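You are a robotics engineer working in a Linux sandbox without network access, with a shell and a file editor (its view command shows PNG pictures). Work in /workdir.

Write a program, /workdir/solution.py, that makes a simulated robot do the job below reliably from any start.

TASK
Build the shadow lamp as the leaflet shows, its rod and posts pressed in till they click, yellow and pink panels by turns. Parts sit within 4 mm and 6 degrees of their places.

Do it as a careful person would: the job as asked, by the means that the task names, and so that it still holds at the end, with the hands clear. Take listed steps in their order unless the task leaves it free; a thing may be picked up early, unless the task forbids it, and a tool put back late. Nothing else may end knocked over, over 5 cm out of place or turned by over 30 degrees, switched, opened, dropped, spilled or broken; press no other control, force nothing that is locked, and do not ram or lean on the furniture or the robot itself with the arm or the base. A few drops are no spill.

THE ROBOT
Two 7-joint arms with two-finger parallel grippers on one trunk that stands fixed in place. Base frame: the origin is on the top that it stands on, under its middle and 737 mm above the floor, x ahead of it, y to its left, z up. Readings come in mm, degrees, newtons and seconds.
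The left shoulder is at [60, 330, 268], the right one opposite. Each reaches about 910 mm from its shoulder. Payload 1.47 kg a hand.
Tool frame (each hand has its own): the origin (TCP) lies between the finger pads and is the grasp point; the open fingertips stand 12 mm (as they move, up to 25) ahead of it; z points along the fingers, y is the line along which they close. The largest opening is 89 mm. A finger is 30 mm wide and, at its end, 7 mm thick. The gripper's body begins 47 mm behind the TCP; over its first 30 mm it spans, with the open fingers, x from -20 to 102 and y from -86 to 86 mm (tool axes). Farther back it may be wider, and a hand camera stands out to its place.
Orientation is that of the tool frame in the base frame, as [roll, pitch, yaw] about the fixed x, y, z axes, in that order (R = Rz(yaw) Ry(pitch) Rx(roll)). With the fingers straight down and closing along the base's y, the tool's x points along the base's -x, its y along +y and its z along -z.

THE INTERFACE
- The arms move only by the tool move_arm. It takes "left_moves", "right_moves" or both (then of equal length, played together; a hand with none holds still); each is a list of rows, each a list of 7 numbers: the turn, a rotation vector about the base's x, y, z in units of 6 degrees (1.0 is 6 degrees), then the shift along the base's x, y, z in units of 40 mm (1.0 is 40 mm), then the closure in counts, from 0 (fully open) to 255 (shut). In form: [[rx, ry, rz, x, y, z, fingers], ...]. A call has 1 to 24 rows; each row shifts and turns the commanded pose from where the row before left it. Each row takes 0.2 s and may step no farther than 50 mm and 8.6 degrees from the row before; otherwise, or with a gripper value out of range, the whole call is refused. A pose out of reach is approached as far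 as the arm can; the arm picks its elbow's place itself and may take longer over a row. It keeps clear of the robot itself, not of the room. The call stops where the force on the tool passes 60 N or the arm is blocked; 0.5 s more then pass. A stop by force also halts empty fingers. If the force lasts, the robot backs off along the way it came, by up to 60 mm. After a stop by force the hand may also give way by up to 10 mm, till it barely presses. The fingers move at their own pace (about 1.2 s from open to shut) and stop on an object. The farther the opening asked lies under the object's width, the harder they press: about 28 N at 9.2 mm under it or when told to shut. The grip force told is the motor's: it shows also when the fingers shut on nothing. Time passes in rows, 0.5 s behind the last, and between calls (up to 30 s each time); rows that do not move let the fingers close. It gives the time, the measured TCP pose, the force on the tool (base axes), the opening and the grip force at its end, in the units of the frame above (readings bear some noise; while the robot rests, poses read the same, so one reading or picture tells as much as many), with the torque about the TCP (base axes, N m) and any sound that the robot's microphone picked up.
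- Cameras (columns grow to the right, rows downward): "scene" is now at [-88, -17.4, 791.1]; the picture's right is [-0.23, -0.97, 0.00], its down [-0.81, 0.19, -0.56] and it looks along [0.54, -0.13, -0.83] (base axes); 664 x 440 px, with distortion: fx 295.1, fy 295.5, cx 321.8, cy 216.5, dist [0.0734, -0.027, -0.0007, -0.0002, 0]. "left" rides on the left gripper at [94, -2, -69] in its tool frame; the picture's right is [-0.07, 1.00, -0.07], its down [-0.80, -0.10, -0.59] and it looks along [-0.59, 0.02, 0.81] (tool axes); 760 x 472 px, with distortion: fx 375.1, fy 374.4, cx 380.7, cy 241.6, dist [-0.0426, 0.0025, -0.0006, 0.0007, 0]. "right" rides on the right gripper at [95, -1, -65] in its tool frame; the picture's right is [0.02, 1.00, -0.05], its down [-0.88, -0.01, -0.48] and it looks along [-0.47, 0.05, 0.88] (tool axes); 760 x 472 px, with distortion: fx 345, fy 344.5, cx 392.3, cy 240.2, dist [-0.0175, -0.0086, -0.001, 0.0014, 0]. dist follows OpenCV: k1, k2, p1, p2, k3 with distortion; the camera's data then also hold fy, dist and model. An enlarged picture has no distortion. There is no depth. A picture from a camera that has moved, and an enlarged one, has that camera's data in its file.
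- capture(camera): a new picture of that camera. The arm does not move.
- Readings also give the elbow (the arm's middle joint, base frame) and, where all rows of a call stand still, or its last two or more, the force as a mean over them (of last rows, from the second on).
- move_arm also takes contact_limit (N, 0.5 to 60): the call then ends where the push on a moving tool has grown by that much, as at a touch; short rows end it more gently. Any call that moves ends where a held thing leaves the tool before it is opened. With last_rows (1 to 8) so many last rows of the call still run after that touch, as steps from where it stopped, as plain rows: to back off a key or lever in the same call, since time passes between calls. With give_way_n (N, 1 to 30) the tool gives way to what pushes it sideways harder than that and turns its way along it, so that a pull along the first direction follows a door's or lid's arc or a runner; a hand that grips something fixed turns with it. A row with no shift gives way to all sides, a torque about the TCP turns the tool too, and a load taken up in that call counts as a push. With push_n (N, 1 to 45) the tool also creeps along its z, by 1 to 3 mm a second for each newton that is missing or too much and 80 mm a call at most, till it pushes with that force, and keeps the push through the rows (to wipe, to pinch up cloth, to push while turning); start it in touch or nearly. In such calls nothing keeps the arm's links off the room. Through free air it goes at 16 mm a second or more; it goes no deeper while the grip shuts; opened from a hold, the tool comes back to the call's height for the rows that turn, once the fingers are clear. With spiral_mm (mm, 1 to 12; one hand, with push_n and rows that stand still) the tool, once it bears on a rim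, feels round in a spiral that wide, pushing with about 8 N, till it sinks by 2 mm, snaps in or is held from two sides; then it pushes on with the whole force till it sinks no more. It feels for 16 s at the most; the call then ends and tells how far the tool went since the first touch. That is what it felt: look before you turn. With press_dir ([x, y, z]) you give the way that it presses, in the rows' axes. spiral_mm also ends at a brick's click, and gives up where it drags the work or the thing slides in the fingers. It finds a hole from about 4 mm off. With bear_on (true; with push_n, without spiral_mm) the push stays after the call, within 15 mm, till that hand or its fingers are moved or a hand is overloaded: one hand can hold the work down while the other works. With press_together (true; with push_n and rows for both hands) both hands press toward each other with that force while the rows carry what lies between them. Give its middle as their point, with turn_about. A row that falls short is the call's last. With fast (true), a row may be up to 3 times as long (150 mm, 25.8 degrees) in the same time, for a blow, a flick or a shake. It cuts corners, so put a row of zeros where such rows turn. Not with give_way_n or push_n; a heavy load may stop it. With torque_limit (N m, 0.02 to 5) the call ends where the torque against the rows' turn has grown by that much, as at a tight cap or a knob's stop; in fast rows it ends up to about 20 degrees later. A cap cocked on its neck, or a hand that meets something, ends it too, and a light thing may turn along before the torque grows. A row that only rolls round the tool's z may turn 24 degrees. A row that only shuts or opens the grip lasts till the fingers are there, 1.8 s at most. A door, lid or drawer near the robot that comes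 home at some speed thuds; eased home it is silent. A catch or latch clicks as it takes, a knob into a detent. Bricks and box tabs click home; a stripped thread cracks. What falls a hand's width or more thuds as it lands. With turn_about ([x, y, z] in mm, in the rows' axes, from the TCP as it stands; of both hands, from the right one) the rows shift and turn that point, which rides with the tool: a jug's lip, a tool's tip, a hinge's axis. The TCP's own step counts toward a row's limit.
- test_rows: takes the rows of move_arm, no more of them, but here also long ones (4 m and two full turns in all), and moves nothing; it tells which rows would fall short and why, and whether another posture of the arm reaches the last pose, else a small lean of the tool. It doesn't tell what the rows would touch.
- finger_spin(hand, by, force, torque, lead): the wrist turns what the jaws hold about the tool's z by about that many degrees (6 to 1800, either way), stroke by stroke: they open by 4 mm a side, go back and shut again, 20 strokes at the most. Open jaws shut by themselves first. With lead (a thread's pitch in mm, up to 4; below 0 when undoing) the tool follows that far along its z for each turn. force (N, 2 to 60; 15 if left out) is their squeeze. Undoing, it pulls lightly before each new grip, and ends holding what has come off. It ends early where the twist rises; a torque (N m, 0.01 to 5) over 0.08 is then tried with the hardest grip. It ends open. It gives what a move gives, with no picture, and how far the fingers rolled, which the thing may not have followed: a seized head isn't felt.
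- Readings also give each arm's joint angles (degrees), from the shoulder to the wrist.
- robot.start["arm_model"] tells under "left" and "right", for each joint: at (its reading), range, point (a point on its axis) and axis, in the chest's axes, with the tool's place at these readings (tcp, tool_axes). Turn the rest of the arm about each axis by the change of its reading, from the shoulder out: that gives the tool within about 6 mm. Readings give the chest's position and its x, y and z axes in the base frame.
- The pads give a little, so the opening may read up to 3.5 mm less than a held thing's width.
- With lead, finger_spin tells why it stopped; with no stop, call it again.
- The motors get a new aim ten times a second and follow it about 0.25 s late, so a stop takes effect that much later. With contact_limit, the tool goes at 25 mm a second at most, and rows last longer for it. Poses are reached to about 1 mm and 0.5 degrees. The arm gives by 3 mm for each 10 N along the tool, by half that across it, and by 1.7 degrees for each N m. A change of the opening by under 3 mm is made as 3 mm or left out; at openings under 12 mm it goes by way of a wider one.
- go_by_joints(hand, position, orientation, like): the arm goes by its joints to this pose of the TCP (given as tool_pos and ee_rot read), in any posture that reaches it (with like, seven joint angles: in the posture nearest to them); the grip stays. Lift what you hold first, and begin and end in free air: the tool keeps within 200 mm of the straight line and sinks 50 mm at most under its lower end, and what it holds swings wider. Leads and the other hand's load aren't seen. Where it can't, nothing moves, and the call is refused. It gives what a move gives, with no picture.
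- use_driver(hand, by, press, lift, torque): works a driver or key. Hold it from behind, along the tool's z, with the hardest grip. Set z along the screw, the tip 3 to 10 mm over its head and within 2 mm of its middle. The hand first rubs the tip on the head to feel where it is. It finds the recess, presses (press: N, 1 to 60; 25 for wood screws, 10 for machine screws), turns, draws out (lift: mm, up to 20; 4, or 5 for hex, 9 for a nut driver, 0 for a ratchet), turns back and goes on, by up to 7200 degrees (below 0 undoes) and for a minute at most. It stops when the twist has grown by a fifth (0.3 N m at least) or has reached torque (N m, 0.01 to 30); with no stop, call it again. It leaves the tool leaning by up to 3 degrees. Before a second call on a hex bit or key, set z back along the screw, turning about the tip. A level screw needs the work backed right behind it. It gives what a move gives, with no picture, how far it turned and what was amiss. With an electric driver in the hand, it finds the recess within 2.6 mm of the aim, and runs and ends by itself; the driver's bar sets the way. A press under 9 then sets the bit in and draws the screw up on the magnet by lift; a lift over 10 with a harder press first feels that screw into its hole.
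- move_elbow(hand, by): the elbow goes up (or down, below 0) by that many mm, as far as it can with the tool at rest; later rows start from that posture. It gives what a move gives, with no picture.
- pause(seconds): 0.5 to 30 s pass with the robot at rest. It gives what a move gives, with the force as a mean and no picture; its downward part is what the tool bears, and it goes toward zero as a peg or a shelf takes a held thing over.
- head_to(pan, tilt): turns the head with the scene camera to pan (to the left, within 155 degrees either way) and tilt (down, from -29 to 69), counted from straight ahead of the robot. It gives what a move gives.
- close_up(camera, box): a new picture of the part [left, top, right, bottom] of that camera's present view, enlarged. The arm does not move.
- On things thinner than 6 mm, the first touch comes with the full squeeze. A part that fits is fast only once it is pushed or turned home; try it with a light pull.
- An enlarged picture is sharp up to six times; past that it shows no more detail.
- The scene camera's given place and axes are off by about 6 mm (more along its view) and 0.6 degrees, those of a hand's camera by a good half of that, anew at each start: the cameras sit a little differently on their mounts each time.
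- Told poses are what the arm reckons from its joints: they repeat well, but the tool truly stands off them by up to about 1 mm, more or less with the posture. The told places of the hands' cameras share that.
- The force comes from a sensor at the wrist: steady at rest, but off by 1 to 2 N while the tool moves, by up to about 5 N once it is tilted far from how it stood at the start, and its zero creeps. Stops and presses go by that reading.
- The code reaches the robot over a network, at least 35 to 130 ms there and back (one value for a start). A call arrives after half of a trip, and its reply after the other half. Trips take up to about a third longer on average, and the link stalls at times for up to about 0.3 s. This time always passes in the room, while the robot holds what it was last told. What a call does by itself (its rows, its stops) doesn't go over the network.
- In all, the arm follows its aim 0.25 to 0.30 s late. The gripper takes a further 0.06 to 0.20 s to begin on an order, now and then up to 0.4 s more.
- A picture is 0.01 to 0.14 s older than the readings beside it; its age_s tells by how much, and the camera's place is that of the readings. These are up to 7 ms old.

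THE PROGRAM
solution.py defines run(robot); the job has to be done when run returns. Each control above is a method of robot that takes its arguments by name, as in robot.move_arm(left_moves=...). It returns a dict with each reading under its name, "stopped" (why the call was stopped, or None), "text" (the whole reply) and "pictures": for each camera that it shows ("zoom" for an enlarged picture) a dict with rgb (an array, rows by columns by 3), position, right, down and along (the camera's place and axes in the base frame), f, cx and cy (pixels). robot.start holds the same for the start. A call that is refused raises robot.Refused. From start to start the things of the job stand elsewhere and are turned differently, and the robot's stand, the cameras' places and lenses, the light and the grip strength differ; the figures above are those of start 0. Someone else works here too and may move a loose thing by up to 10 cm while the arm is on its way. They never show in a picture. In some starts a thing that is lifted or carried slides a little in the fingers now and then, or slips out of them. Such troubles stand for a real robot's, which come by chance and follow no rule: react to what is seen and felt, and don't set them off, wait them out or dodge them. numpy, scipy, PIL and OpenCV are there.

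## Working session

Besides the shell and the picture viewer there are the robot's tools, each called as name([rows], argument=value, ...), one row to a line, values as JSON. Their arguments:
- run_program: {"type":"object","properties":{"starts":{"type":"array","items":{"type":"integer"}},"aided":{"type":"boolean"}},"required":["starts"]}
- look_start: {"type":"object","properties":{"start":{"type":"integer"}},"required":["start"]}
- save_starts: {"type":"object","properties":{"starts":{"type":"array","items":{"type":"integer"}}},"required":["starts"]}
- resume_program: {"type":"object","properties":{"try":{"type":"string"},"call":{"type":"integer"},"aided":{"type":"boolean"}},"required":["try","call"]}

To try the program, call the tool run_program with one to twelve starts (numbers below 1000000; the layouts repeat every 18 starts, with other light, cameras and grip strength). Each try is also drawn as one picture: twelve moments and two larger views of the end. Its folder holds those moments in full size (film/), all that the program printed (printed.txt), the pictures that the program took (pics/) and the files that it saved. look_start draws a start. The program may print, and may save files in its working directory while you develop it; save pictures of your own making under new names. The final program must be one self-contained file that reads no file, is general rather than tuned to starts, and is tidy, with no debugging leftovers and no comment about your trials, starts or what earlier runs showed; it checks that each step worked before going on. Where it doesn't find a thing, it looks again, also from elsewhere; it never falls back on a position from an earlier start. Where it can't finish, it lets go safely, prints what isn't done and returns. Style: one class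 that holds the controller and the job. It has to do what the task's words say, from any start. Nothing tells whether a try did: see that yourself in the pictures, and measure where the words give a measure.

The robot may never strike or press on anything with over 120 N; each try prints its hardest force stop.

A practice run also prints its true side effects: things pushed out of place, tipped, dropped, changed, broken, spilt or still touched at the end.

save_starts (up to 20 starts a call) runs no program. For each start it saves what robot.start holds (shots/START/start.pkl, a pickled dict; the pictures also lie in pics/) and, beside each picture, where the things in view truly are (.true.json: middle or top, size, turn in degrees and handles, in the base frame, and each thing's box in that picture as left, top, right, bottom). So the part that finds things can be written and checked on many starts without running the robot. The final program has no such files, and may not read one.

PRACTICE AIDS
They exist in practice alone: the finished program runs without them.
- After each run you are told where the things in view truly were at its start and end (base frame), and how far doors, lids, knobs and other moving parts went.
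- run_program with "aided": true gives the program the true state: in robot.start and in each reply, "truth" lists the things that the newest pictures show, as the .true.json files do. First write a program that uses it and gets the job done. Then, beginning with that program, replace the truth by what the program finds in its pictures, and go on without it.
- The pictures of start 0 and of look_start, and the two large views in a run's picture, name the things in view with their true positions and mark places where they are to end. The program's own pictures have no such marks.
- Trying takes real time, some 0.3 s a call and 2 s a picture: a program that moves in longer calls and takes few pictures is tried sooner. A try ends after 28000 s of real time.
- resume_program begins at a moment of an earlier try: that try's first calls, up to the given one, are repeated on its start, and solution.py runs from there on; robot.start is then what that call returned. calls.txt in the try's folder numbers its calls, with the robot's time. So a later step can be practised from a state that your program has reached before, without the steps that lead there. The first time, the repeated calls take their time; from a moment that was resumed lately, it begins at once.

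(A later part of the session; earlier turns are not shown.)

```bash
cd /workdir && sed -n 900,1330p solution.py
```

```text
def ball_chain(a, b, radius, n):
    return np.c_[segment(a, b, n)[:, :3], np.full(n, radius)]


def column(shoulder):
    """Balls that cover an arm's column and, as it stands when parked, its shoulder joint."""
    axle = polar(95, 90 - np.copysign(25, shoulder[1]))
    return np.vstack([ball_chain(shoulder * [1, 1, 0], shoulder + UP * 60, 76, 16),
                      ball_chain(shoulder - axle, shoulder + axle, 76, 8)])


# ---------------------------------------------------------------- the controller and the job

HIGH = 350
ARM_ROOM = 105
HOPELESS = 400
OUT_OF_REACH = 'the arm does not reach there'

# How each kind is handled. It is gripped at the height `grip`, `ahead` of the TCP, where it is `width`
# thick, with the fingertips above `floor`. The hand measures it from `look` above that grip, clears its
# top at `clear` and draws off by `leave`. It meets its seat's rim at `entry` above the seat, is in under
# `home`, and is let go at `drop`.
HANDLING = dict(
    rod=Record(grip=107, ahead=13, floor=90, width=5.7, opening=15, look=45, clear=28, leave=45, lean=1.0,
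               entry=11.4, home=5, drop=0, symmetry=15, tilts=range(-30, 31, 10), offsets=(0, -6, 6)),
    ring=Record(grip=9, ahead=18, floor=2.5, width=39.5, opening=52, look=70, clear=24, leave=95, lean=1.5,
                entry=108.6, home=60, drop=36, symmetry=15, tilts=range(-40, 41, 10), offsets=(0,)),
    drum=Record(grip=77, ahead=17, floor=70.5, width=17.3, opening=30, look=70, clear=20, leave=60, lean=0.1,
                entry=14, home=9.5, drop=0, symmetry=15, tilts=range(-20, 21, 10), offsets=(0,)),
    post=Record(grip=131, ahead=10, floor=110, width=9.6, opening=19, look=62, clear=45, leave=62, lean=0.3,
                entry=11.4, home=5, drop=0, symmetry=15, tilts=range(-30, 31, 10), offsets=(0, -6, 6)),
    panel=Record(grip=122, ahead=12, floor=104, width=4, opening=15, look=54, clear=36, leave=66, lean=0.1,
                 entry=13.3, home=4, drop=0, symmetry=180, tilts=range(-35, 36, 5), offsets=(0, -8, 8)),
    roof=Record(grip=41, ahead=15, floor=31, width=21.2, opening=34, look=90, clear=28, leave=80, lean=0.1,
                entry=13.5, home=3, drop=0, symmetry=60, tilts=range(-20, 21, 10), offsets=(0,)))

# What has fallen over is lifted by its sides and then passed to the other hand.
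LIFTING = {kind: Record(grip=60, width=width, opening=width + 9, look=90, clear=28, leave=90, lean=1.0,
                        symmetry=HANDLING[kind].symmetry)
           for kind, width in dict(rod=5.7, post=9.6, panel=53.6).items()}


def by_its_sides(part):
    return part.rule == LIFTING.get(part.kind)


def gripped(part, pose):
    """A part's pose in the tool frame once the closing pads have centred and squared it."""
    pivot = apply(pose, UP * apply(inverse(pose), UP * 15)[2])
    if part.kind == 'panel' and not by_its_sides(part):
        turn = rotation(swing(pose[:3, 1], pose[:3, 1] * [0, 1, 0]))
    else:
        turn = rotation(swing(pose[:3, 2], pose[:3, 2] * [1, 0, 1]))
    return frame(turn, pivot * [1, 0, 1]) @ shifted(pose, -pivot)


class LampBuilder:
    def __init__(self, robot):
        self.robot, self.reply = robot, robot.start
        chest = np.array(robot.start['chest position'])
        self.shoulder = {hand: chest + robot.start['arm_model'][hand]['point'][0] for hand in HANDS}
        self.closure = {hand: 0 for hand in HANDS}
        self.camera = {name: make_view(robot.start['pictures'][name]) for name in HANDS + ('scene',)}
        self.correction = {name: np.eye(4) for name in self.camera}
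        for hand in HANDS:
            self.camera[hand].pose = inverse(self.pose(hand)) @ self.camera[hand].pose
        self.fixtures = np.vstack([ball_chain(ORIGIN, UP * 800, 65, 30), *map(column, self.shoulder.values())])
        self.leaflet = np.zeros((0, 4))
        self.loose, self.built, self.holders, self.failures, self.feet = [], [], [], [], []
        self.base = self.board = self.shapes = self.size = self.busy = self.giver = self.load = self.attempt = None
        self.clicked, self.surveys = False, 0

    # ------------------------------------------------------------ moving

    def pose(self, hand):
        turn = Rotation.from_euler('xyz', self.reply[hand + '_ee_rot'], degrees=True)
        return frame(turn.as_matrix(), self.reply[hand + '_tool_pos'])

    def force(self, hand):
        return np.array(self.reply[hand + '_force'])

    def width(self, hand):
        return self.reply[hand + '_grip_width']

    def require(self, condition, trouble):
        if not condition:
            raise RuntimeError(trouble)

    def rows(self, hand, steps):
        return [[*map(float, np.divide(step, [6, 6, 6, 40, 40, 40])), self.closure[hand]] for step in steps]

    def send(self, hand, steps, **limits):
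        """Plays steps (turn in degrees, shift in mm); False if something stopped them."""
        rows = self.rows(hand, steps)
        for i in range(0, len(rows), 24):
            self.reply = self.robot.move_arm(**{hand + '_moves': rows[i:i + 24]}, **limits)
            self.clicked |= any(sound in str(self.reply.get('heard')) for sound in ('snap', 'click'))
            if self.reply['stopped']:
                return False
        return True

    def move(self, hand, *goals, step=46, rest=0, **limits):
        path = [self.pose(hand)]
        for goal in goals:
            path += list(sweep(self.shoulder[hand], path[-1], goal, step))
        return self.send(hand, steps_along(path + path[-1:] * rest), **limits)

    def check_reach(self, hand, *goals):
        path = [self.pose(hand)]
        for goal in goals:
            path += list(sweep(self.shoulder[hand], path[-1], goal, 25))
        reply = self.robot.test_rows(**{hand + '_moves': self.rows(hand, steps_along(path))})
        self.require('fall short' not in reply['text'], OUT_OF_REACH)

    def grip(self, hand, opening):
        self.closure[hand] = int(np.clip(round((89.6 - opening) / 0.351), 0, 255))
        self.send(hand, np.zeros((2, 6)))

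    def is_at(self, hand, goal, tolerance=4):
        error = inverse(goal) @ self.pose(hand)
        return max(np.linalg.norm(error[:3, 3]), 2 * np.linalg.norm(turn_vector(error[:3, :3]))) < tolerance

    def swing_to(self, hand, goal, swivel=0):
        """Goes by the joints to a pose high above the work, ending with the elbow up."""
        arm, side = arm_posture(self.shoulder[hand], goal), 1 if hand == 'right' else -1
        lean = np.interp(arm.stretch, [250, 640], [-60, 30])
        like = [side * arm.bearing + swivel, lean, -0.7 * swivel, 90 - lean, -0.5 * swivel, arm.bend + 15, -side * arm.spin]
        angles = Rotation.from_matrix(goal[:3, :3]).as_euler('xyz', degrees=True)
        try:
            self.reply = self.robot.go_by_joints(hand=hand, position=goal[:3, 3].tolist(),
                                                 orientation=angles.tolist(), like=list(map(float, like)))
        except self.robot.Refused:
            self.move(hand, *self.leg(hand, self.pose(hand), goal))

    def leg(self, hand, start, goal):
        return within_reach(self.shoulder[hand], sweep(self.shoulder[hand], start, goal, 36))

    def obstacles(self, skip=None, later=False):
        """Balls that cover what is in the way; a hand that passes a part on is gone later."""
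        things = [p for p in self.loose + self.built + self.holders + [self.base] if p and p is not skip]
        hands = [hand_balls(self.pose(self.giver), self.width(self.giver))] if self.giver and not later else []
        return np.vstack([self.fixtures, self.leaflet, *hands] + [balls_at(p.pose, p.shape.balls) for p in things])

    def route(self, hand, goal):
        """Poses that lead up, across at the lowest clear height, and down to the goal."""
        start, balls = self.pose(hand), self.obstacles()
        load = self.load and balls_at(self.load.held, self.load.shape.balls)
        for height in np.arange(min(HIGH, max(start[2, 3], goal[2, 3])), HIGH + 70, 15):
            a, b = at_least(start, height), at_least(goal, height)
            across = within_reach(self.shoulder[hand], [a, *sweep(self.shoulder[hand], a, b, 12)])
            if ((load is None or load_gap(across, load, balls).min() > 22)
                    and hand_gap(across, self.width(hand), balls).min() > 14):
                break
        legs = [self.leg(hand, p, q) for p, q in ((start, a), (a, b), (b, goal)) if not np.allclose(p, q)]
        return [pose for leg in legs for pose in (*leg, leg[-1], leg[-1])][:-2] + [goal]

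    def travel(self, hand, goal):
        if self.busy not in (None, hand):
            self.park(self.busy)
        self.busy, start = hand, self.pose(hand)
        spin = np.ptp(arm_posture(self.shoulder[hand], np.array([start, goal])).spin)
        if (spin > 50 and not self.load) or abs(self.reply[hand + '_joint angles'][2]) > (45 if self.load else 35):
            height = HIGH + 80 * bool(self.load)
            self.move(hand, *self.leg(hand, start, at_least(start, height)))
            self.swing_to(hand, within_reach(self.shoulder[hand], at_least(goal, height)))
        self.require(self.move(hand, *self.route(hand, goal), rest=1), 'the arm was stopped on its way')
        if not self.is_at(hand, goal):
            self.move(hand, goal, rest=1)
        self.require(self.is_at(hand, goal), OUT_OF_REACH)

    def park(self, hand):
        outward = 25 if hand == 'left' else -25
        self.move(hand, *self.leg(hand, self.pose(hand), at_least(self.pose(hand), HIGH + 20)))
        self.swing_to(hand, frame(tool_turn(outward), self.shoulder[hand] * [1, 1, 0] + polar(270, outward, 400)), 55)
        self.busy = None

    # ------------------------------------------------------------ looking

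    def look(self, name, points=None, margin=12, slack=1e-4):
        """A picture from a camera, enlarged to what surrounds the points if there are any."""
        camera, hand = self.camera[name], name if name in HANDS else self.busy or HANDS[0]
        tool = self.pose(hand)
        if points is None:
            picture = self.robot.capture(camera=name)['pictures'][name]
        else:
            around = (np.reshape(points, (-1, 1, 3)) + margin * np.vstack([np.eye(3), -np.eye(3)])).reshape(-1, 3)
            size = np.array(camera.image.shape[1::-1])
            pixels = project(camera, apply(inverse(tool), around) if name == hand else around).clip(0, size)
            half = size / 2 * np.clip((np.ptp(pixels, axis=0) / size).max(), 0.18, 0.9)
            middle = np.clip((pixels.min(0) + pixels.max(0)) / 2, half, size - half)
            box = [int(v) for v in (*(middle - half), *(middle + half))]
            picture = self.robot.close_up(camera=name, box=box)['pictures']['zoom']
        solids = hand_solids(tool, self.width(hand), 8 if name == hand else None)
        return make_view(picture, self.correction[name], solids, slack)

    def lookouts(self, hand, target):
        """The tool poses from which the hand's camera sees the target, high above the work."""
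        turns = tool_turn(*combinations(range(0, 360, 15), range(-15, 50, 10)))
        poses = frame(turns, target - turns @ (self.camera[hand].pose[:3, 3] + [-132, 0, 378]))
        return poses[(reach_margin(self.shoulder[hand], poses) > 15) & (poses[:, 2, 3] > (360 if self.load else 315))]

    def go_and_see(self, hand, target, earlier):
        """Takes a picture of the target from another side than the earlier views did."""
        poses, shoulder = self.lookouts(hand, target), self.shoulder[hand]
        self.require(len(poses), 'there is no place to look from')
        sights = apply(poses, self.camera[hand].pose[:3, 3]) - target
        novelty = np.min([angle_between(sights, view.pose[:3, 3] - target) for view in earlier]
                         + [np.full(len(poses), 40)], axis=0)
        merit = (novelty - 0.6 * np.abs(angle_between(sights, UP) - 22)
                 - 0.03 * np.abs(arm_posture(shoulder, poses).spin) + hand_gap(poses, 89, self.fixtures))
        self.travel(hand, poses[merit.argmax()])
        return self.look(hand, slack=0.5)

    def nearer_hand(self, target):
        if self.load:
            return self.busy
        return min(HANDS, key=lambda hand: abs(np.linalg.norm((target - self.shoulder[hand])[:2]) - 440))

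    def correct_camera(self, name, by, views):
        self.correction[name] = self.correction[name] @ by
        for view in views + [self.camera[name]]:
            view.pose = view.pose @ by

    def calibrate(self, hand, target):
        """Finds how the camera truly sits, by its own fingers and by the base seen from four sides."""
        camera, views, close = self.camera[hand], [], []
        for _ in range(4):
            views.append(self.go_and_see(hand, target + UP * 30, views))
            close.append(self.look(hand, target + UP * 20, 130, 0.5))
        fingers = best(fit(fingers_shape(self.width(hand)), frame(place=guess),
                           [Record(**{**vars(view), 'pose': camera.pose, 'solids': camera.solids, 'slack': 1e-4}) for view in views],
                           [0.2, 0.2, 0.2, 5, 5, 6], COARSE_TO_FINE[2:] + [0.25], anchor=camera.pose)
                       for guess in (ORIGIN, [4, 0, 4], [-4, 0, -4], [0, 5, 0], [0, -5, 0]))
        self.require(fingers.support > 0.5, 'the camera does not see its fingers')
        self.correct_camera(hand, inverse(fingers.pose @ camera.pose) @ camera.pose, views + close)
        base = best(fit(SHAPES['base'], frame(about_z(15 * i), target), [view], [0.01, 0.01, 10, 15, 15, 15],
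                        [12] + COARSE_TO_FINE[:7]) for view in close[:2] for i in range(4))
        base = fit(SHAPES['base'], base.pose, close, [0.003, 0.003, 5, 15, 15, 15, 4], COARSE_TO_FINE,
                   pivot=apply(inverse(camera.pose), UP * 8))
        self.require(base.support > 0.55, 'the base was not found')
        self.correct_camera(hand, base.seat, views)
        return base, views

    def find_workplace(self):
        """Finds the board, the base and the kit's size; gives the views that were taken for it."""
        self.camera['scene'] = self.look('scene')
        middle, self.board = find_board(self.camera['scene'])
        overview = self.look('scene', middle + UP * 20, 120)
        nearer = self.nearer_hand(middle)
        bases, views = zip(*[self.calibrate(hand, middle) for hand in sorted(HANDS, key=nearer.__eq__)])
        first, second = (base.pose[:2, 3] for base in bases)
        self.require(np.linalg.norm(first - second) < 6 and np.linalg.norm(first - middle[:2]) < 35,
                     'the base is not where it was')
        self.size = np.mean([base.size for base in bases])
        self.shapes = {kind: scaled(shape, self.size) for kind, shape in SHAPES.items()}
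        self.base = Record(kind='base', shape=self.shapes['base'], pose=bases[-1].pose)
        self.board = shifted(self.board, np.mean([base.pose[:3, 3] for base in bases], axis=0) - middle)
        seen = best(fit(self.base.shape, shifted(self.base.pose, middle - self.base.pose[:3, 3] + polar(8, a)),
                        [overview], [0.3, 0.3, 0.5, 12, 12, 12], COARSE_TO_FINE) for a in range(0, 360, 60))
        self.correct_camera('scene', inverse(seen.pose @ inverse(self.base.pose) @ overview.pose) @ overview.pose, [])
        return views[0] + views[1]

    def views_of(self, target, count=4):
        views = []
        for _ in range(count):
            views.append(self.go_and_see(self.nearer_hand(target), target, views))
        return views

    def find_parts(self, views):
        """Finds the base in the views and, unless a part is in the hand, all that is not in its seat."""
        x, y = np.meshgrid(np.arange(-430, 430, CELL), np.arange(-240, 240, CELL))
        grid = apply(self.board, np.dstack([x, y, 0 * x]))
        colours = top_view(views, grid + UP * 10)
        if not len(self.leaflet):
            self.find_leaflet(colours)

        def standing(kind):
            return standing_guesses(kind, self.shapes[kind], self.size, views, self.board, grid)

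        for base in itertools.islice(self.candidates('base', standing('base'), views), 1):
            self.set_base(base.pose)
        if self.load:
            return
        self.feet += [part.pose[:3, 3] for part in self.loose]
        self.loose, self.holders = [], []
        self.built = [part for part in self.built if part.kind in STICKS + ('ring',)
                      or self.sits(part, views) or self.sits(part, self.close_views(part))]
        for kind in filter(self.missing, KIT):
            guesses = standing(kind)
            if kind == 'ring':
                guesses = leaning_guesses(guesses + white_spots(colours, self.board, grid))
            for part in itertools.islice(self.candidates(kind, guesses, views, kind == 'ring'), self.missing(kind)):
                self.add(part, views)
        for kind in filter(self.missing, reversed(HANDLING)):
            guesses = [self.base.pose @ seat for name, seats in self.steps() if name.endswith(kind)
                       for seat in self.vacant(seats)]
            if kind in SLENDER:
                known = np.vstack([self.obstacles(), self.leaflet[self.leaflet[:, 2] > 50] + [0, 0, 0, 30]])
                guesses += fallen_guesses(kind, self.shapes[kind], straight_edges(views, self.board, known), views)
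            else:
                guesses += leaning_guesses([raised(pose, z) for pose in standing(kind) for z in (0, 20)])
            for part in itertools.islice(self.candidates(kind, guesses, views, True), self.missing(kind) + 2):
                if self.missing(kind) and len(self.lookouts(self.nearer_hand(middle_of(part)), middle_of(part))):
                    self.inspect(part)

    def missing(self, kind):
        return KIT[kind][0] - sum(part.kind == kind for part in self.loose + self.built + self.holders + [self.base])

    def candidates(self, kind, guesses, views, may_lean=False):
        """Yields the parts that the views show at the guesses, the clearest first."""
        shape, parts = self.shapes[kind], []
        leeway, reaches = ([5, 5, 6, 4, 4, 4], [4, 3, 2]) if may_lean else ([0.1, 0.1, 3, 2, 2, 0.3], [2])
        for pose in guesses:
            part = Record(kind=kind, name=kind, shape=shape, pose=pose)
            if may_lean or self.is_free(part):
                found = fit(shape, pose, nearest_views(views, middle_of(part), 9), leeway, reaches + [1.2, 0.6],
                            self.others(part) if may_lean else (), anchor=frame(pose[:3, :3], middle_of(part)))
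                part.pose, part.support = found.pose, found.support
                parts.append(part)
        parts.sort(key=lambda part: -part.support)
        parts = [parts[i] for i in distinct(np.array([part.pose.ravel() for part in parts]), 2, len(parts))]
        while parts := [part for part in parts if self.is_free(part)]:
            for part in parts:
                part.support = own_support(part, views, self.others(part))
            parts.sort(key=lambda part: part.support)
            if parts[-1].support < (0.3 if may_lean else KIT[kind][1]):
                return
            yield parts.pop()

    def add(self, part, views):
        if part.kind == 'panel':
            part.name = 'pink panel' if pinkness(part, views, self.others(part)) > 0.7 else 'yellow panel'
        part.rule = (LIFTING if is_lying(part) else HANDLING).get(part.kind)
        (self.loose if part.rule else self.holders).append(part)

    def close_views(self, part):
        hand, views = self.nearer_hand(middle_of(part)), []
        for _ in range(3):
            self.go_and_see(hand, middle_of(part), views)
            views.append(self.look(hand, apply(part.pose, part.shape.edges[:, :3]), 25, 0.5))
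        return views

    def inspect(self, part):
        """Looks closely at what seems to be a stray part: whether it is one, and which end is its foot."""
        middle, views = middle_of(part), self.close_views(part)
        others = self.others(part) + self.holders + [self.base]
        poses = [part.pose] + [end_for_end(part)] * (part.kind in STICKS)
        fits = [refit(part.shape, pose @ frame(place=UP * z), views, [3, 3, 5, 3, 3, 4], others,
                      frame(pose[:3, :3], middle)) for pose in poses for z in (0, -5, 5, -13, 13)]
        found = best(fits)
        part.pose = found.pose
        if part.kind == 'panel':
            turned = end_for_end(part)
            vacated = [foot for foot in self.feet
                       if all(np.linalg.norm(foot - other.pose[:3, 3]) > 8 for other in self.loose)]
            part.pose = min(part.pose, turned, key=lambda pose: 150 * pose[2, 2] * -abs(pose[2, 2]) + min(
                [np.linalg.norm((foot - pose[:3, 3])[:2]) for foot in vacated], default=0))
        if found.support > 0.5 and (part.kind not in SLENDER or is_tinted(part.shape, part.pose, views)):
            self.add(part, views)

    def in_seat(self, part, seat):
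        offset = inverse(self.base.pose @ seat) @ part.pose
        turned = wrap(bearing(offset[:3, 0]), HANDLING[part.kind].symmetry)
        return (np.abs(offset[:3, 3]).max() < (6 if part.kind in STICKS else 4.5) and abs(turned) < 8
                and angle_between(offset[:3, 2], UP) < 6)

    def sits(self, part, views):
        """Whether the views show a part in its seat, as far as they show that place at all."""
        seat, others = self.base.pose @ part.seat, self.others(part) + [self.base]
        views = nearest_views(views, seat[:3, 3], 6)
        fits = [refit(part.shape, raised(seat, z), views, [2, 2, 1, 0.5, 0.5, 2], others) for z in (0, 10)]
        found = likeliest(part.shape, fits, views, others)
        part.pose = found.pose
        return found.count < 40 or (found.support > 0.35 and self.in_seat(part, part.seat))

    def find_leaflet(self, colours):
        """The leaflet leans away from that long side of the board beyond which there is print."""
        ink = np.abs(np.diff(cv2.blur(colours, (5, 5))[:, 150:-150], axis=1))
        side = 1 if ink[-30:].mean() > ink[:30].mean() else -1
        x, z = combinations(range(-300, 301, 20), range(0, 261, 20))
        y = side * (BOARD[1] + 5 + 0.5 * z)
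        self.leaflet = balls_at(self.board, np.c_[x, y, z, np.full(len(x), 18)])

    def is_free(self, part):
        """Whether a supposed part stands clear of those that are already found."""
        known = self.others(part) if part.kind in HANDLING else self.holders + [self.base]
        return part.kind == 'base' or not any(overlap(part, other) for other in known)

    def others(self, part):
        return [other for other in self.loose + self.built if other is not part]

    def set_base(self, pose):
        """Takes a new pose of the base, with its corners counted as before; what is built goes along."""
        turned = bearing(pose[:3, 0]) - bearing(self.base.pose[:3, 0])
        self.base.pose = pose @ frame(about_z(wrap(turned, 60) - turned))
        for part in self.built:
            part.pose = self.base.pose @ part.seat

    # ------------------------------------------------------------ choosing a grip

    def grips(self, part):
        """The ways to hold a part: its pose in the tool frame, and what speaks against each."""
        rule = part.rule
        for tilt, offset in zip(*combinations(rule.tilts, rule.offsets)):
            turn = tool_turn(0, tilt)
            tool = frame(turn, [offset, 0, rule.grip * self.size] - turn @ UP * rule.ahead)
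            lowest = apply(tool, [[-15, 0, FINGERTIP], [15, 0, FINGERTIP]])[:, 2].min()
            yield inverse(raised(tool, max(0, rule.floor * self.size - lowest))), 0.2 * abs(tilt) + 0.3 * abs(offset)

    def side_grips(self, part):
        """The same for a part that lies: the fingertips' foremost corners reach just past its axis."""
        by_top, width = HANDLING[part.kind], part.rule.width * self.size
        taker = frame(tool_turn(np.array([0, 180])), UP * (by_top.grip * self.size + by_top.ahead))
        heights = np.arange(by_top.floor * self.size - 26, 18, -13)
        rolls = (0, -14, 14) if part.kind == 'panel' else [0]
        for side, tilt, roll, height in zip(*combinations((-1, 1), (0, -18, 18, -34, 34), rolls, heights)):
            turn = tool_turn(90 + roll, 90 * side + tilt)
            corner = [-13 * np.sign(tilt), 0, FINGERTIP - drawn_back(width) - abs(roll) / 2]
            tool = frame(turn, [0, 1.5 * side, height] - turn @ corner + UP * turn[2, 0] * corner[0])
            room = hand_gap(taker, by_top.opening, hand_balls(tool, width)).max()
            yield inverse(tool), 1.5 * abs(tilt) + 0.2 * abs(height - heights[1]) + 0.3 * (40 - room) ** 2 + abs(roll)

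    def rate(self, part, pose, held, later=False):
        """Tool poses that hold a part at this pose, all round it, and their cost for each hand."""
        rule = part.rule
        tools = pose @ frame(about_z(np.arange(0, 360, rule.symmetry))) @ inverse(held)
        balls = self.obstacles(part, later)
        balls = balls[(np.linalg.norm(balls[:, :2] - pose[:2, 3], axis=1) < 330)
                      & (balls[:, 2] > tools[:, 2, 3].min() - 60)]
        bottom = hand_bottom(tools, rule.opening)
```

```bash
cd /workdir && sed -n 1330,1770p solution.py
```

```text
        bottom = hand_bottom(tools, rule.opening)
        floor = min(self.board[2, 3], apply(pose, part.shape.edges[:, :3])[:, 2].min())
        gap = np.minimum(hand_gap(raised(tools, 3.5 * by_its_sides(part)), rule.opening, balls)
                         + by_its_sides(part), (bottom[:, 8:].min(1) - self.board[2, 3]) / 3)
        cost = (0.25 * (14 - gap).clip(0) ** 2 + 0.1 * (25 - gap).clip(0) + 300 * (2 - gap).clip(0)
                + 60 * (floor - 1 - bottom.min(1)).clip(0))
        if by_its_sides(part):
            cost += 120 * np.abs(tools[:, 2, 1]) + 50 * (angle_between(tools[:, :3, 2], -UP) - 42).clip(0)
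        if len(balls):
            for height in (0, 0.5 * rule.grip):
                sight = ball_chain([92, 0, -66], apply(held, UP * height), 0, 20)[:16]
                cost += 0.2 * (12 - load_gap(tools, sight, balls)).clip(0, 15)
        costs = {}
        for hand, shoulder in self.shoulder.items():
            margin = np.minimum.reduce([reach_margin(shoulder, raised(tools, z)) + z / 8 for z in (0, 160)])
            room = cKDTree(self.leaflet[:, :3]).query(upper_arm(shoulder, tools))[0].min(1)
            costs[hand] = (cost + 0.1 * (40 - margin).clip(0) + 20 * (-margin).clip(0)
                           + 0.02 * np.abs(arm_posture(shoulder, tools).spin) + 0.1 * (ARM_ROOM - room).clip(0) ** 2)
        for hand, tool in self.failures:
            costs[hand] += 25 * np.exp(-(((tools - tool) / [0.6, 0.6, 0.6, 40]) ** 2).sum((1, 2)))
        return tools, costs

    def ends(self, part, seats, held):
        lift = part.rule.drop
        return [(seat, *self.rate(part, raised(self.base.pose @ seat, lift), held, True)) for seat in seats]

    def plan(self, parts, seats=(), hands=HANDS):
        """Chooses part, hand and grasp so that the hand has most room and reach at both ends."""
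        choice, lying = Record(cost=np.inf), by_its_sides(parts[0])
        for held, bias in sorted((self.side_grips if lying else self.grips)(parts[0]), key=lambda grip: grip[1]):
            if bias > choice.cost:
                break
            ends = [] if lying else self.ends(parts[0], seats, held)
            for part in parts:
                picks, first = self.rate(part, part.pose, held)
                for hand in hands:
                    spin = arm_posture(self.shoulder[hand], picks).spin[:, None]
                    onward = [(second[hand] + 0.02 * np.abs(spin - arm_posture(self.shoulder[hand], places).spin)).min(1)
                              for _, places, second in ends]
                    cost = first[hand] + np.min(onward or [0], axis=0) + bias + 2 * (hand != self.busy)
                    if cost.min() < choice.cost:
                        choice = Record(cost=cost.min(), part=part, hand=hand,
                                        grasp=inverse(part.pose) @ picks[cost.argmin()])
        return choice

    def plan_clearing(self, parts, seats):
        """Chooses how to take away a loose part that keeps the hands from the wanted ones."""
        everything = self.loose
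        self.loose = sorted(everything, key=lambda other: -min(
            np.linalg.norm(middle_of(other) - middle_of(part)) for part in parts))
        while (wanted := self.plan(parts, seats)).cost > HOPELESS and self.loose:
            self.loose.pop()
        self.loose, tool = everything, (wanted.part.pose @ wanted.grasp)[None]
        blockers = [other for other in everything if other is not wanted.part
                    and hand_gap(tool, wanted.part.rule.opening, balls_at(other.pose, other.shape.balls)) < 3]
        self.require(wanted.cost < HOPELESS and blockers, 'no hand can get at it')
        return wanted.part, min((self.plan([other]) for other in blockers), key=lambda choice: choice.cost)

    def choose_seat(self, hand, part, seats):
        """Chooses the held part's seat and how far it is turned in it."""
        options, shoulder = [], self.shoulder[hand]
        for seat, tools, costs in self.ends(part, seats, part.held):
            turning = arm_posture(shoulder, tools).spin - arm_posture(shoulder, self.pose(hand)).spin
            cost = costs[hand] + 0.02 * np.abs(turning)
            options.append((cost.min(), seat, cost.argmin() * part.rule.symmetry))
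        _, part.seat, part.turned = min(options, key=lambda option: option[0])

    # ------------------------------------------------------------ picking up

    def settle(self, hand, goal, point=ORIGIN, tolerance=0.35):
        """Moves to a pose, then nudges until the point that rides with the tool is where it should be."""
        self.require(self.move(hand, goal, step=12, rest=1), 'the hand met something')
        for _ in range(4):
            error = apply(goal, point) - apply(self.pose(hand), point)
            if np.linalg.norm(error * [1, 1, 0.3]) < tolerance:
                break
            self.send(hand, [[0, 0, 0, *error], np.zeros(6)])

    def sight_part(self, hand, part):
        """Measures a loose part from close above and, if the other hand has it, from there too."""
        corners = apply(part.pose, part.shape.edges[:, :3])
        views, leeway = [self.look(hand, corners)], [part.rule.lean] * 2 + [1, 2.5, 2.5, 0.5]
        if self.giver:
            views, leeway = views + [self.look(self.giver, slack=0.7)], [3, 3, 3, 2.5, 2.5, 2.5]
        found = refit(part.shape, part.pose, views, leeway, self.others(part) + self.holders)
        self.require(found.support > 0.4, 'it is not where it was')
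        part.pose = found.pose

    def pick(self, choice):
        """Comes down on a part and shuts the fingers on it."""
        self.require(choice.cost < HOPELESS, 'no hand can get at it')
        hand, part, rule = choice.hand, choice.part, choice.part.rule

        def short_by(distance):
            tool = part.pose @ choice.grasp
            return shifted(tool, distance * (-tool[:3, 2] if by_its_sides(part) else part.pose[:3, 2]))

        self.attempt, above = (hand, short_by(0)), short_by(rule.look)
        if rule == HANDLING['panel']:
            beside = above @ frame(place=[[0, -55, 0], [0, 55, 0]])
            above = beside[np.minimum(reach_margin(self.shoulder[hand], beside) + 20,
                                      hand_gap(beside, rule.opening, self.obstacles())).argmax()]
        self.grip(hand, rule.opening)
        self.travel(hand, within_reach(self.shoulder[hand], raised(above, 100 * by_its_sides(part))))
        if by_its_sides(part):
            self.require(self.move(hand, *self.leg(hand, self.pose(hand), above), rest=1, contact_limit=10),
                         'the hand met something')
        self.sight_part(hand, part)
        self.check_reach(hand, short_by(rule.look - 8), short_by(0))
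        self.move(hand, short_by(rule.look - 8))
        self.settle(hand, short_by(rule.clear), UP * 15, 0.7)
        if not by_its_sides(part):
            self.require(self.move(hand, short_by(2), step=5, contact_limit=4), 'the fingers met something')
            self.settle(hand, short_by(0), UP * 15, 0.5)
        elif not self.move(hand, short_by(-6), step=1.6, contact_limit=3):
            self.require(apply(inverse(short_by(5.5)), self.pose(hand)[:3, 3])[2] > 0, 'the fingers met something')
            room = 0.8 + drawn_back(rule.opening) - drawn_back(rule.width * self.size)
            self.move(hand, raised(self.pose(hand), room), rest=1)
        part.taken, part.tries = self.pose(hand), 0
        self.grip(hand, 0)
        self.require(self.holds(hand, part), 'the fingers missed it')
        part.held = gripped(part, inverse(part.taken) @ part.pose)
        self.load, self.loose = part, [other for other in self.loose if other is not part]

    def holds(self, hand, part):
        return abs(self.width(hand) + 0.5 - part.rule.width * self.size) < 2 + by_its_sides(part)

    def lift(self, hand):
        self.require(self.move(hand, raised(self.pose(hand), 12), step=6), 'it slipped out')

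    def hold_out(self, giver, taker, part):
        """Holds a part out high above the work, its top slanting up toward the other arm."""
        toward = unit(self.shoulder[taker] - self.shoulder[giver])
        x, y, yaw, tilt = combinations((330, 380, 430), (-100, 0, 100), (-90, 90), range(-60, 61, 10))
        tools = frame(tool_turn(yaw, tilt), np.c_[x, y, 0 * x + HIGH])
        merit = (0.1 * np.linalg.norm(tools[:, :2, 3] - self.base.pose[:2, 3], axis=1) - 0.03 * tilt ** 2
                 - 0.2 * angle_between(tools[:, :3, :3] @ part.held[:3, 2], UP + 0.8 * toward) ** 2)
        self.travel(giver, within_reach(self.shoulder[giver], tools[merit.argmax()]))
        pads = self.pose(giver) @ frame(place=UP * 20)
        view = self.look(giver)
        found = best(refit(part.shape, pads @ twist([2 * roll, tilt, 0, slide, 0, -20]) @ part.held, [view],
                           [2, 3, 0.5, 3, 0.5, 1], (), pads)
                     for roll, tilt, slide in itertools.product((0, -6, 6), repeat=3))
        self.require(found.support > 0.35, 'it has shifted in the fingers')
        part.pose = found.pose

    def hand_over(self, giver, part, seats):
        """Passes a part that is held by its sides to the other hand, which takes it by its top."""
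        taker = HANDS[giver == HANDS[0]]
        self.lift(giver)
        self.hold_out(giver, taker, part)
        self.giver, self.busy, self.load = giver, None, None
        try:
            choice = self.plan([Record(**{**vars(part), 'rule': HANDLING[part.kind]})], seats, [taker])
            self.travel(taker, within_reach(self.shoulder[taker], part.pose @ raised(choice.grasp, 200)))
            self.pick(choice)
        finally:
            self.giver = None
            if not self.load:
                self.grip(taker, 30)
                self.move(taker, shifted(self.pose(taker), 150 * part.pose[:3, 2]))
                self.park(taker)
                self.busy, self.load = giver, part
        self.grip(giver, part.rule.opening)
        self.move(giver, self.pose(giver) @ frame(place=UP * -150))
        self.park(giver)
        self.busy = taker

    def set_down(self, hand, part, away_from):
        """Puts the held part on a free spot, standing or lying as it was picked up, or else back."""
        pose, balls, options = part.taken @ part.held, self.obstacles(), [(np.inf, part.taken)]
        if not by_its_sides(part):
            pose = frame(about_z(bearing(pose[:3, 0])))
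        sunk = (part.shape.edges[:, :3] @ pose[2, :3]).min()
        for x, y, yaw in zip(*combinations(range(-300, 301, 30), range(-120, 121, 30), (0, 90))):
            spot = frame(about_z(yaw) @ pose[:3, :3], apply(self.board, [x, y, -sunk]))
            room = load_gap(spot[None], part.shape.balls, balls)[0]
            on_board = np.abs(apply(inverse(self.board) @ spot, part.shape.edges[:, :3])[:, :2]) < BOARD - 10
            if room > 8 and on_board.all(1).mean() > 0.65:
                tools, costs = self.rate(part, spot, part.held)
                nearness = np.clip([220, 170] - np.linalg.norm(
                    (spot[:3, 3] - [away_from, self.base.pose[:3, 3]])[:, :2], axis=1), 0, None)
                options.append((costs[hand].min() - room + nearness @ [1, 0.4], tools[costs[hand].argmin()]))
        tool = min(options, key=lambda option: option[0])[1]
        self.travel(hand, raised(tool, 35))
        self.settle(hand, raised(tool, 28), part.held[:3, 3])
        self.move(hand, raised(tool, -5), step=1, contact_limit=2.5)
        part.pose = tool @ part.held
        self.loose.append(part)
        self.let_go(hand)

    # ------------------------------------------------------------ putting in

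    def tool_for(self, part, offset=ORIGIN):
        """The tool's pose that brings the held part to its seat plus the offset."""
        return self.base.pose @ part.seat @ frame(about_z(part.turned), offset) @ inverse(part.held)

    def height_over_seat(self, hand, part):
        return (self.pose(hand) @ part.held - self.base.pose @ part.seat)[2, 3]

    def fit_lamp(self, views, leeway, part):
        """Fits the base with the rod and posts that are fast in it."""
        fast = [placed(other.shape, other.seat) for other in self.built if other.kind in STICKS]
        others = self.loose + [other for other in self.built if other.kind not in STICKS] + [part]
        return refit(merged(self.base.shape, *fast), self.base.pose, views, leeway, others)

    def views_from_head(self, part):
        """The head's picture of the lamp, brought in line with the lamp's pose; none if the arm hides it."""
        view = self.look('scene', apply(self.base.pose, UP * 100), 125, slack=0.7)
        seen = self.fit_lamp([view], [0.3, 0.3, 0.3, 2, 2, 2], part)
        view.pose = self.base.pose @ inverse(seen.pose) @ view.pose
        return [view] if seen.support > 0.3 and seen.count > 60 else []

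    def sight_seat(self, hand, part):
        """Measures the base and, in the same pictures, the part in the fingers, which may have slid."""
        tool, seat = self.pose(hand), self.base.pose @ part.seat
        part.pose = tool @ part.held
        views = [self.look(hand), self.look(hand, tool[:3, 3], 36),
                 self.look(hand, apply(seat, UP * 20), 45) if part.kind in SLENDER
                 else self.look(hand, self.base.pose[:3, 3], 100)]
        found = self.fit_lamp(views[::2], [0.003, 0.003, 1, 2, 2, 0.3], part)
        self.require(found.support > 0.45, 'the base is not where it was')
        self.set_base(found.pose)
        found = fit_in_hand(part, tool, views + self.views_from_head(part), self.others(None))
        self.require(found.support > 0.35, 'it has shifted in the fingers')
        part.pose, part.held = found.pose, inverse(tool) @ found.pose

    def lower(self, hand, part, aside):
        """Lowers the held part from its seat's rim; if it jams just inside, rocks it to and fro."""
        rule = part.rule
        depth = rule.drop or -1.5
        self.move(hand, self.tool_for(part, aside + UP * depth), step=3, contact_limit=4)
        for way in (1, -1, -1, 1):
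            height = self.height_over_seat(hand, part)
            if not rule.home < height < rule.entry * self.size - 0.3:
                break
            self.send(hand, [[0, 0, 0, 0, 0, -1.5]] + [[0, 0, 0.25 * way, 0, 0, -0.3]] * 6, contact_limit=8)
            self.move(hand, raised(self.pose(hand), depth - self.height_over_seat(hand, part)), step=3,
                      contact_limit=4)

    def insert(self, hand, part):
        """Lowers the held part into its seat; where it meets the rim, looks anew and tries round about."""
        rule = part.rule
        entry = UP * rule.entry * self.size
        hover = entry + [0, -10.5 * (part.kind == 'panel'), 22]
        self.attempt, self.clicked = (hand, self.tool_for(part)), False
        self.lift(hand)
        self.travel(hand, self.tool_for(part, hover))
        for aside in [ORIGIN, ORIGIN] + [polar(1.2, a) for a in (180, 0, 90, 270)]:
            self.sight_seat(hand, part)
            self.check_reach(hand, self.tool_for(part, UP * rule.drop))
            self.move(hand, self.tool_for(part, hover - UP * 6), self.tool_for(part, aside + entry + UP * 16))
            if self.move(hand, self.tool_for(part, aside + entry + UP * 3), step=5, contact_limit=4):
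                self.settle(hand, self.tool_for(part, aside + entry + UP * 2.5), part.held[:3, 3])
                self.lower(hand, part, aside)
            self.require(self.holds(hand, part), 'it slipped out')
            height = self.height_over_seat(hand, part)
            if height < rule.home:
                return
            self.move(hand, raised(self.pose(hand), hover[2] + 4 - height), step=12, rest=1)
            self.move(hand, self.tool_for(part, hover + UP * 4), rest=1)
        self.require(False, 'it does not go in')

    def press(self, hand, limit, depth):
        """Pushes straight down in small steps until the part clicks or the force is reached."""
        start, idle, gone = self.pose(hand), self.force(hand), np.zeros(3)
        for _ in range(30):
            load, moved = self.force(hand) - idle, (self.pose(hand) - start)[:3, 3]
            if self.clicked or load[2] > limit or moved[2] < -depth:
                break
            step = np.append(0.15 * load[:2] - moved[:2], -2.0)
            gone += step
            if not self.send(hand, [[0, 0, 0, *step]]):
                return
        if gone.any():
            self.send(hand, [[0, 0, 0, *-gone / 4]] * 4)

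    def press_on_tip(self, hand, part):
        """Presses a rod or post home with the shut fingertips; if it leans, they first draw it upright."""
        over_tip = UP * (part.shape.edges[:, 2].max() + 3)
        turn = tool_turn(bearing(self.pose(hand)[:3, 0]))
        goal = frame(turn, apply(part.pose, over_tip) + UP * FINGERTIP)
        righting = apply(self.base.pose @ part.seat, over_tip)[:2] - goal[:2, 3]
        self.grip(hand, 0)
        self.move(hand, raised(goal, 8))
        self.settle(hand, goal, UP * FINGERTIP, 0.5)
        if np.linalg.norm(righting) > 4:
            self.send(hand, np.outer([0] * 3 + [1 / 8] * 8, [0, 0, 0, *righting, 0]), push_n=4)
        self.press(hand, 40, 16)
        self.move(hand, raised(self.pose(hand), 20))

    def place(self, hand, part, seats):
        part.pose = self.pose(hand) @ part.held
        part.seat = self.seat_of(part, seats)
        if part.seat is None:
            self.choose_seat(hand, part, seats)
            self.insert(hand, part)
        if part.kind in STICKS:
            self.press(hand, 6, 3)
        self.let_go(hand)
        part.pose = self.base.pose @ part.seat
        if part.kind == 'panel':
            beside = shifted(self.pose(hand), part.pose[:3, :3] @ [0, -45, 20])
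            self.move(hand, *self.leg(hand, self.pose(hand), beside), rest=1)
        views = [self.look(hand, apply(part.pose, part.shape.edges[:, :3])), *self.views_from_head(part)]
        self.require(self.sits(part, views) or self.clicked, 'it does not sit in its place')
        if part.kind in STICKS and not self.clicked:
            self.press_on_tip(hand, part)
            self.require(self.clicked, 'it did not click')
        self.mark_built(part)

    def seat_of(self, part, seats):
        return next((seat for seat in seats if self.in_seat(part, seat)), None)

    def mark_built(self, part):
        self.loose, self.clicked = [other for other in self.loose if other is not part], False
        self.built.append(part)
        self.set_base(self.base.pose)

    def let_go(self, hand):
        rule, self.load = self.load.rule, None
        self.grip(hand, rule.opening)
        self.move(hand, *self.leg(hand, self.pose(hand), raised(self.pose(hand), rule.leave)))

    # ------------------------------------------------------------ the job

    def survey(self, views=()):
        """Looks over the board, each time from somewhat other places."""
        spots = [0] if self.load or not self.steps_left() else [-230, 230] if views else [-230, 0, 230]
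        aside = polar(min(60, 20 * self.surveys), 140 * self.surveys, 70)
        zones = [apply(self.board, aside + [x, 0, 0]) for x in spots]
        zones.sort(key=lambda zone: self.nearer_hand(zone) != self.busy)
        self.surveys += 1
        self.find_parts(list(views) + [view for zone in zones for view in self.views_of(zone)])

    def steps(self):
        """The leaflet's steps: the name of the part and its seats, in the base's frame."""
        def seats(height, radius=0.0, angles=(-90,)):
            return [frame(about_z(a + 90), self.size * polar(radius, a, height)) for a in angles]
        return [('rod', seats(11.8)), ('ring', seats(23.3)), ('drum', seats(61)),
                ('post', seats(11.8, 75, range(0, 360, 60))),
                ('yellow panel', seats(11.8, 64.95, range(30, 360, 120))),
                ('pink panel', seats(11.8, 64.95, range(90, 360, 120))), ('roof', seats(155.8))]

    def vacant(self, seats):
        return [seat for seat in seats if not any(np.allclose(seat, part.seat) for part in self.built)]

    def steps_left(self):
        return [(name, self.vacant(seats)) for name, seats in self.steps() if self.vacant(seats)]

    def build_one(self, name, seats):
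        if self.load:
            self.load.tries += 1
            if self.load.name != name or self.load.tries > 2:
                return self.set_down(self.busy, self.load, self.base.pose[:3, 3])
        else:
            parts = [part for part in self.loose if part.name == name]
            self.require(parts, 'it was not found')
            for part in parts:
                part.seat = self.seat_of(part, seats)
                if part.seat is not None and part.kind not in STICKS:
                    return self.mark_built(part)
            parts = ([part for part in parts if part.seat is not None]
                     or [part for part in parts if not is_lying(part)] or parts)
            choice = self.plan(parts, seats)
            if choice.cost > HOPELESS:
                wanted, choice = self.plan_clearing(parts, seats)
                self.pick(choice)
                self.lift(choice.hand)
                return self.set_down(choice.hand, choice.part, middle_of(wanted))
            self.pick(choice)
        if by_its_sides(self.load):
            self.hand_over(self.busy, self.load, seats)
        self.place(self.busy, self.load, seats)

    def recover(self):
        """After a mishap: frees the hand, unless it still has its part, and looks over the board again."""
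        hand = self.busy or HANDS[0]
        self.send(hand, np.zeros((3, 6)))
        self.feet = []
        if self.load and not self.holds(hand, self.load):
            self.feet, self.load = [(self.pose(hand) @ self.load.held)[:3, 3]], None
        if not self.load and self.closure[hand] == 255:
            self.grip(hand, self.width(hand) + 14)
        self.survey()

    def assemble(self):
        """Takes the steps in their order, recovering from mishaps, and checks the whole lamp at the end."""
        effort, in_doubt, trouble = np.zeros(17), False, 'it does not stay in its place'
        while in_doubt or self.steps_left():
            done, self.attempt = len(self.built), None
            effort[done] += 1 if in_doubt else 0.25
            self.require(effort[done] < 10, trouble)
            try:
                if in_doubt:
                    self.recover()
                    in_doubt = False
                else:
                    self.build_one(*self.steps_left()[0])
                    in_doubt = not self.steps_left()
            except (RuntimeError, ValueError, self.robot.Refused) as error:
                trouble = str(error)
                in_doubt |= trouble != OUT_OF_REACH
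                self.failures += [self.attempt] if self.attempt else []

    def get_bearings(self):
        """Parks the arms and finds the work; where it is not found, the head turns and looks again."""
        for pan in (0, 25, -25, None):
            for hand in HANDS:
                self.park(hand)
            try:
                return self.survey(self.find_workplace())
            except RuntimeError as error:
                self.require(pan is not None, str(error))
                self.reply = self.robot.head_to(pan=pan, tilt=55)

    def give_up(self, trouble):
        """Tells what is left to do, and puts down what is in the hand."""
        left = [f'{len(seats)} x {name}' for name, seats in self.steps_left()] if self.base else ['all']
        print(f'Not done: {", ".join(left)} ({trouble}).')
        for _ in range(3):
            if self.load:
                try:
                    self.set_down(self.busy, self.load, self.base.pose[:3, 3])
                except RuntimeError as error:
                    print(f'The {self.load.name} could not be put down ({error}).')

    def run(self):
        try:
            self.get_bearings()
            self.assemble()
            print('The lamp is built.')
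        except Exception as error:
            self.give_up(error)
        if self.busy:
            self.park(self.busy)


def run(robot):
    LampBuilder(robot).run()
```

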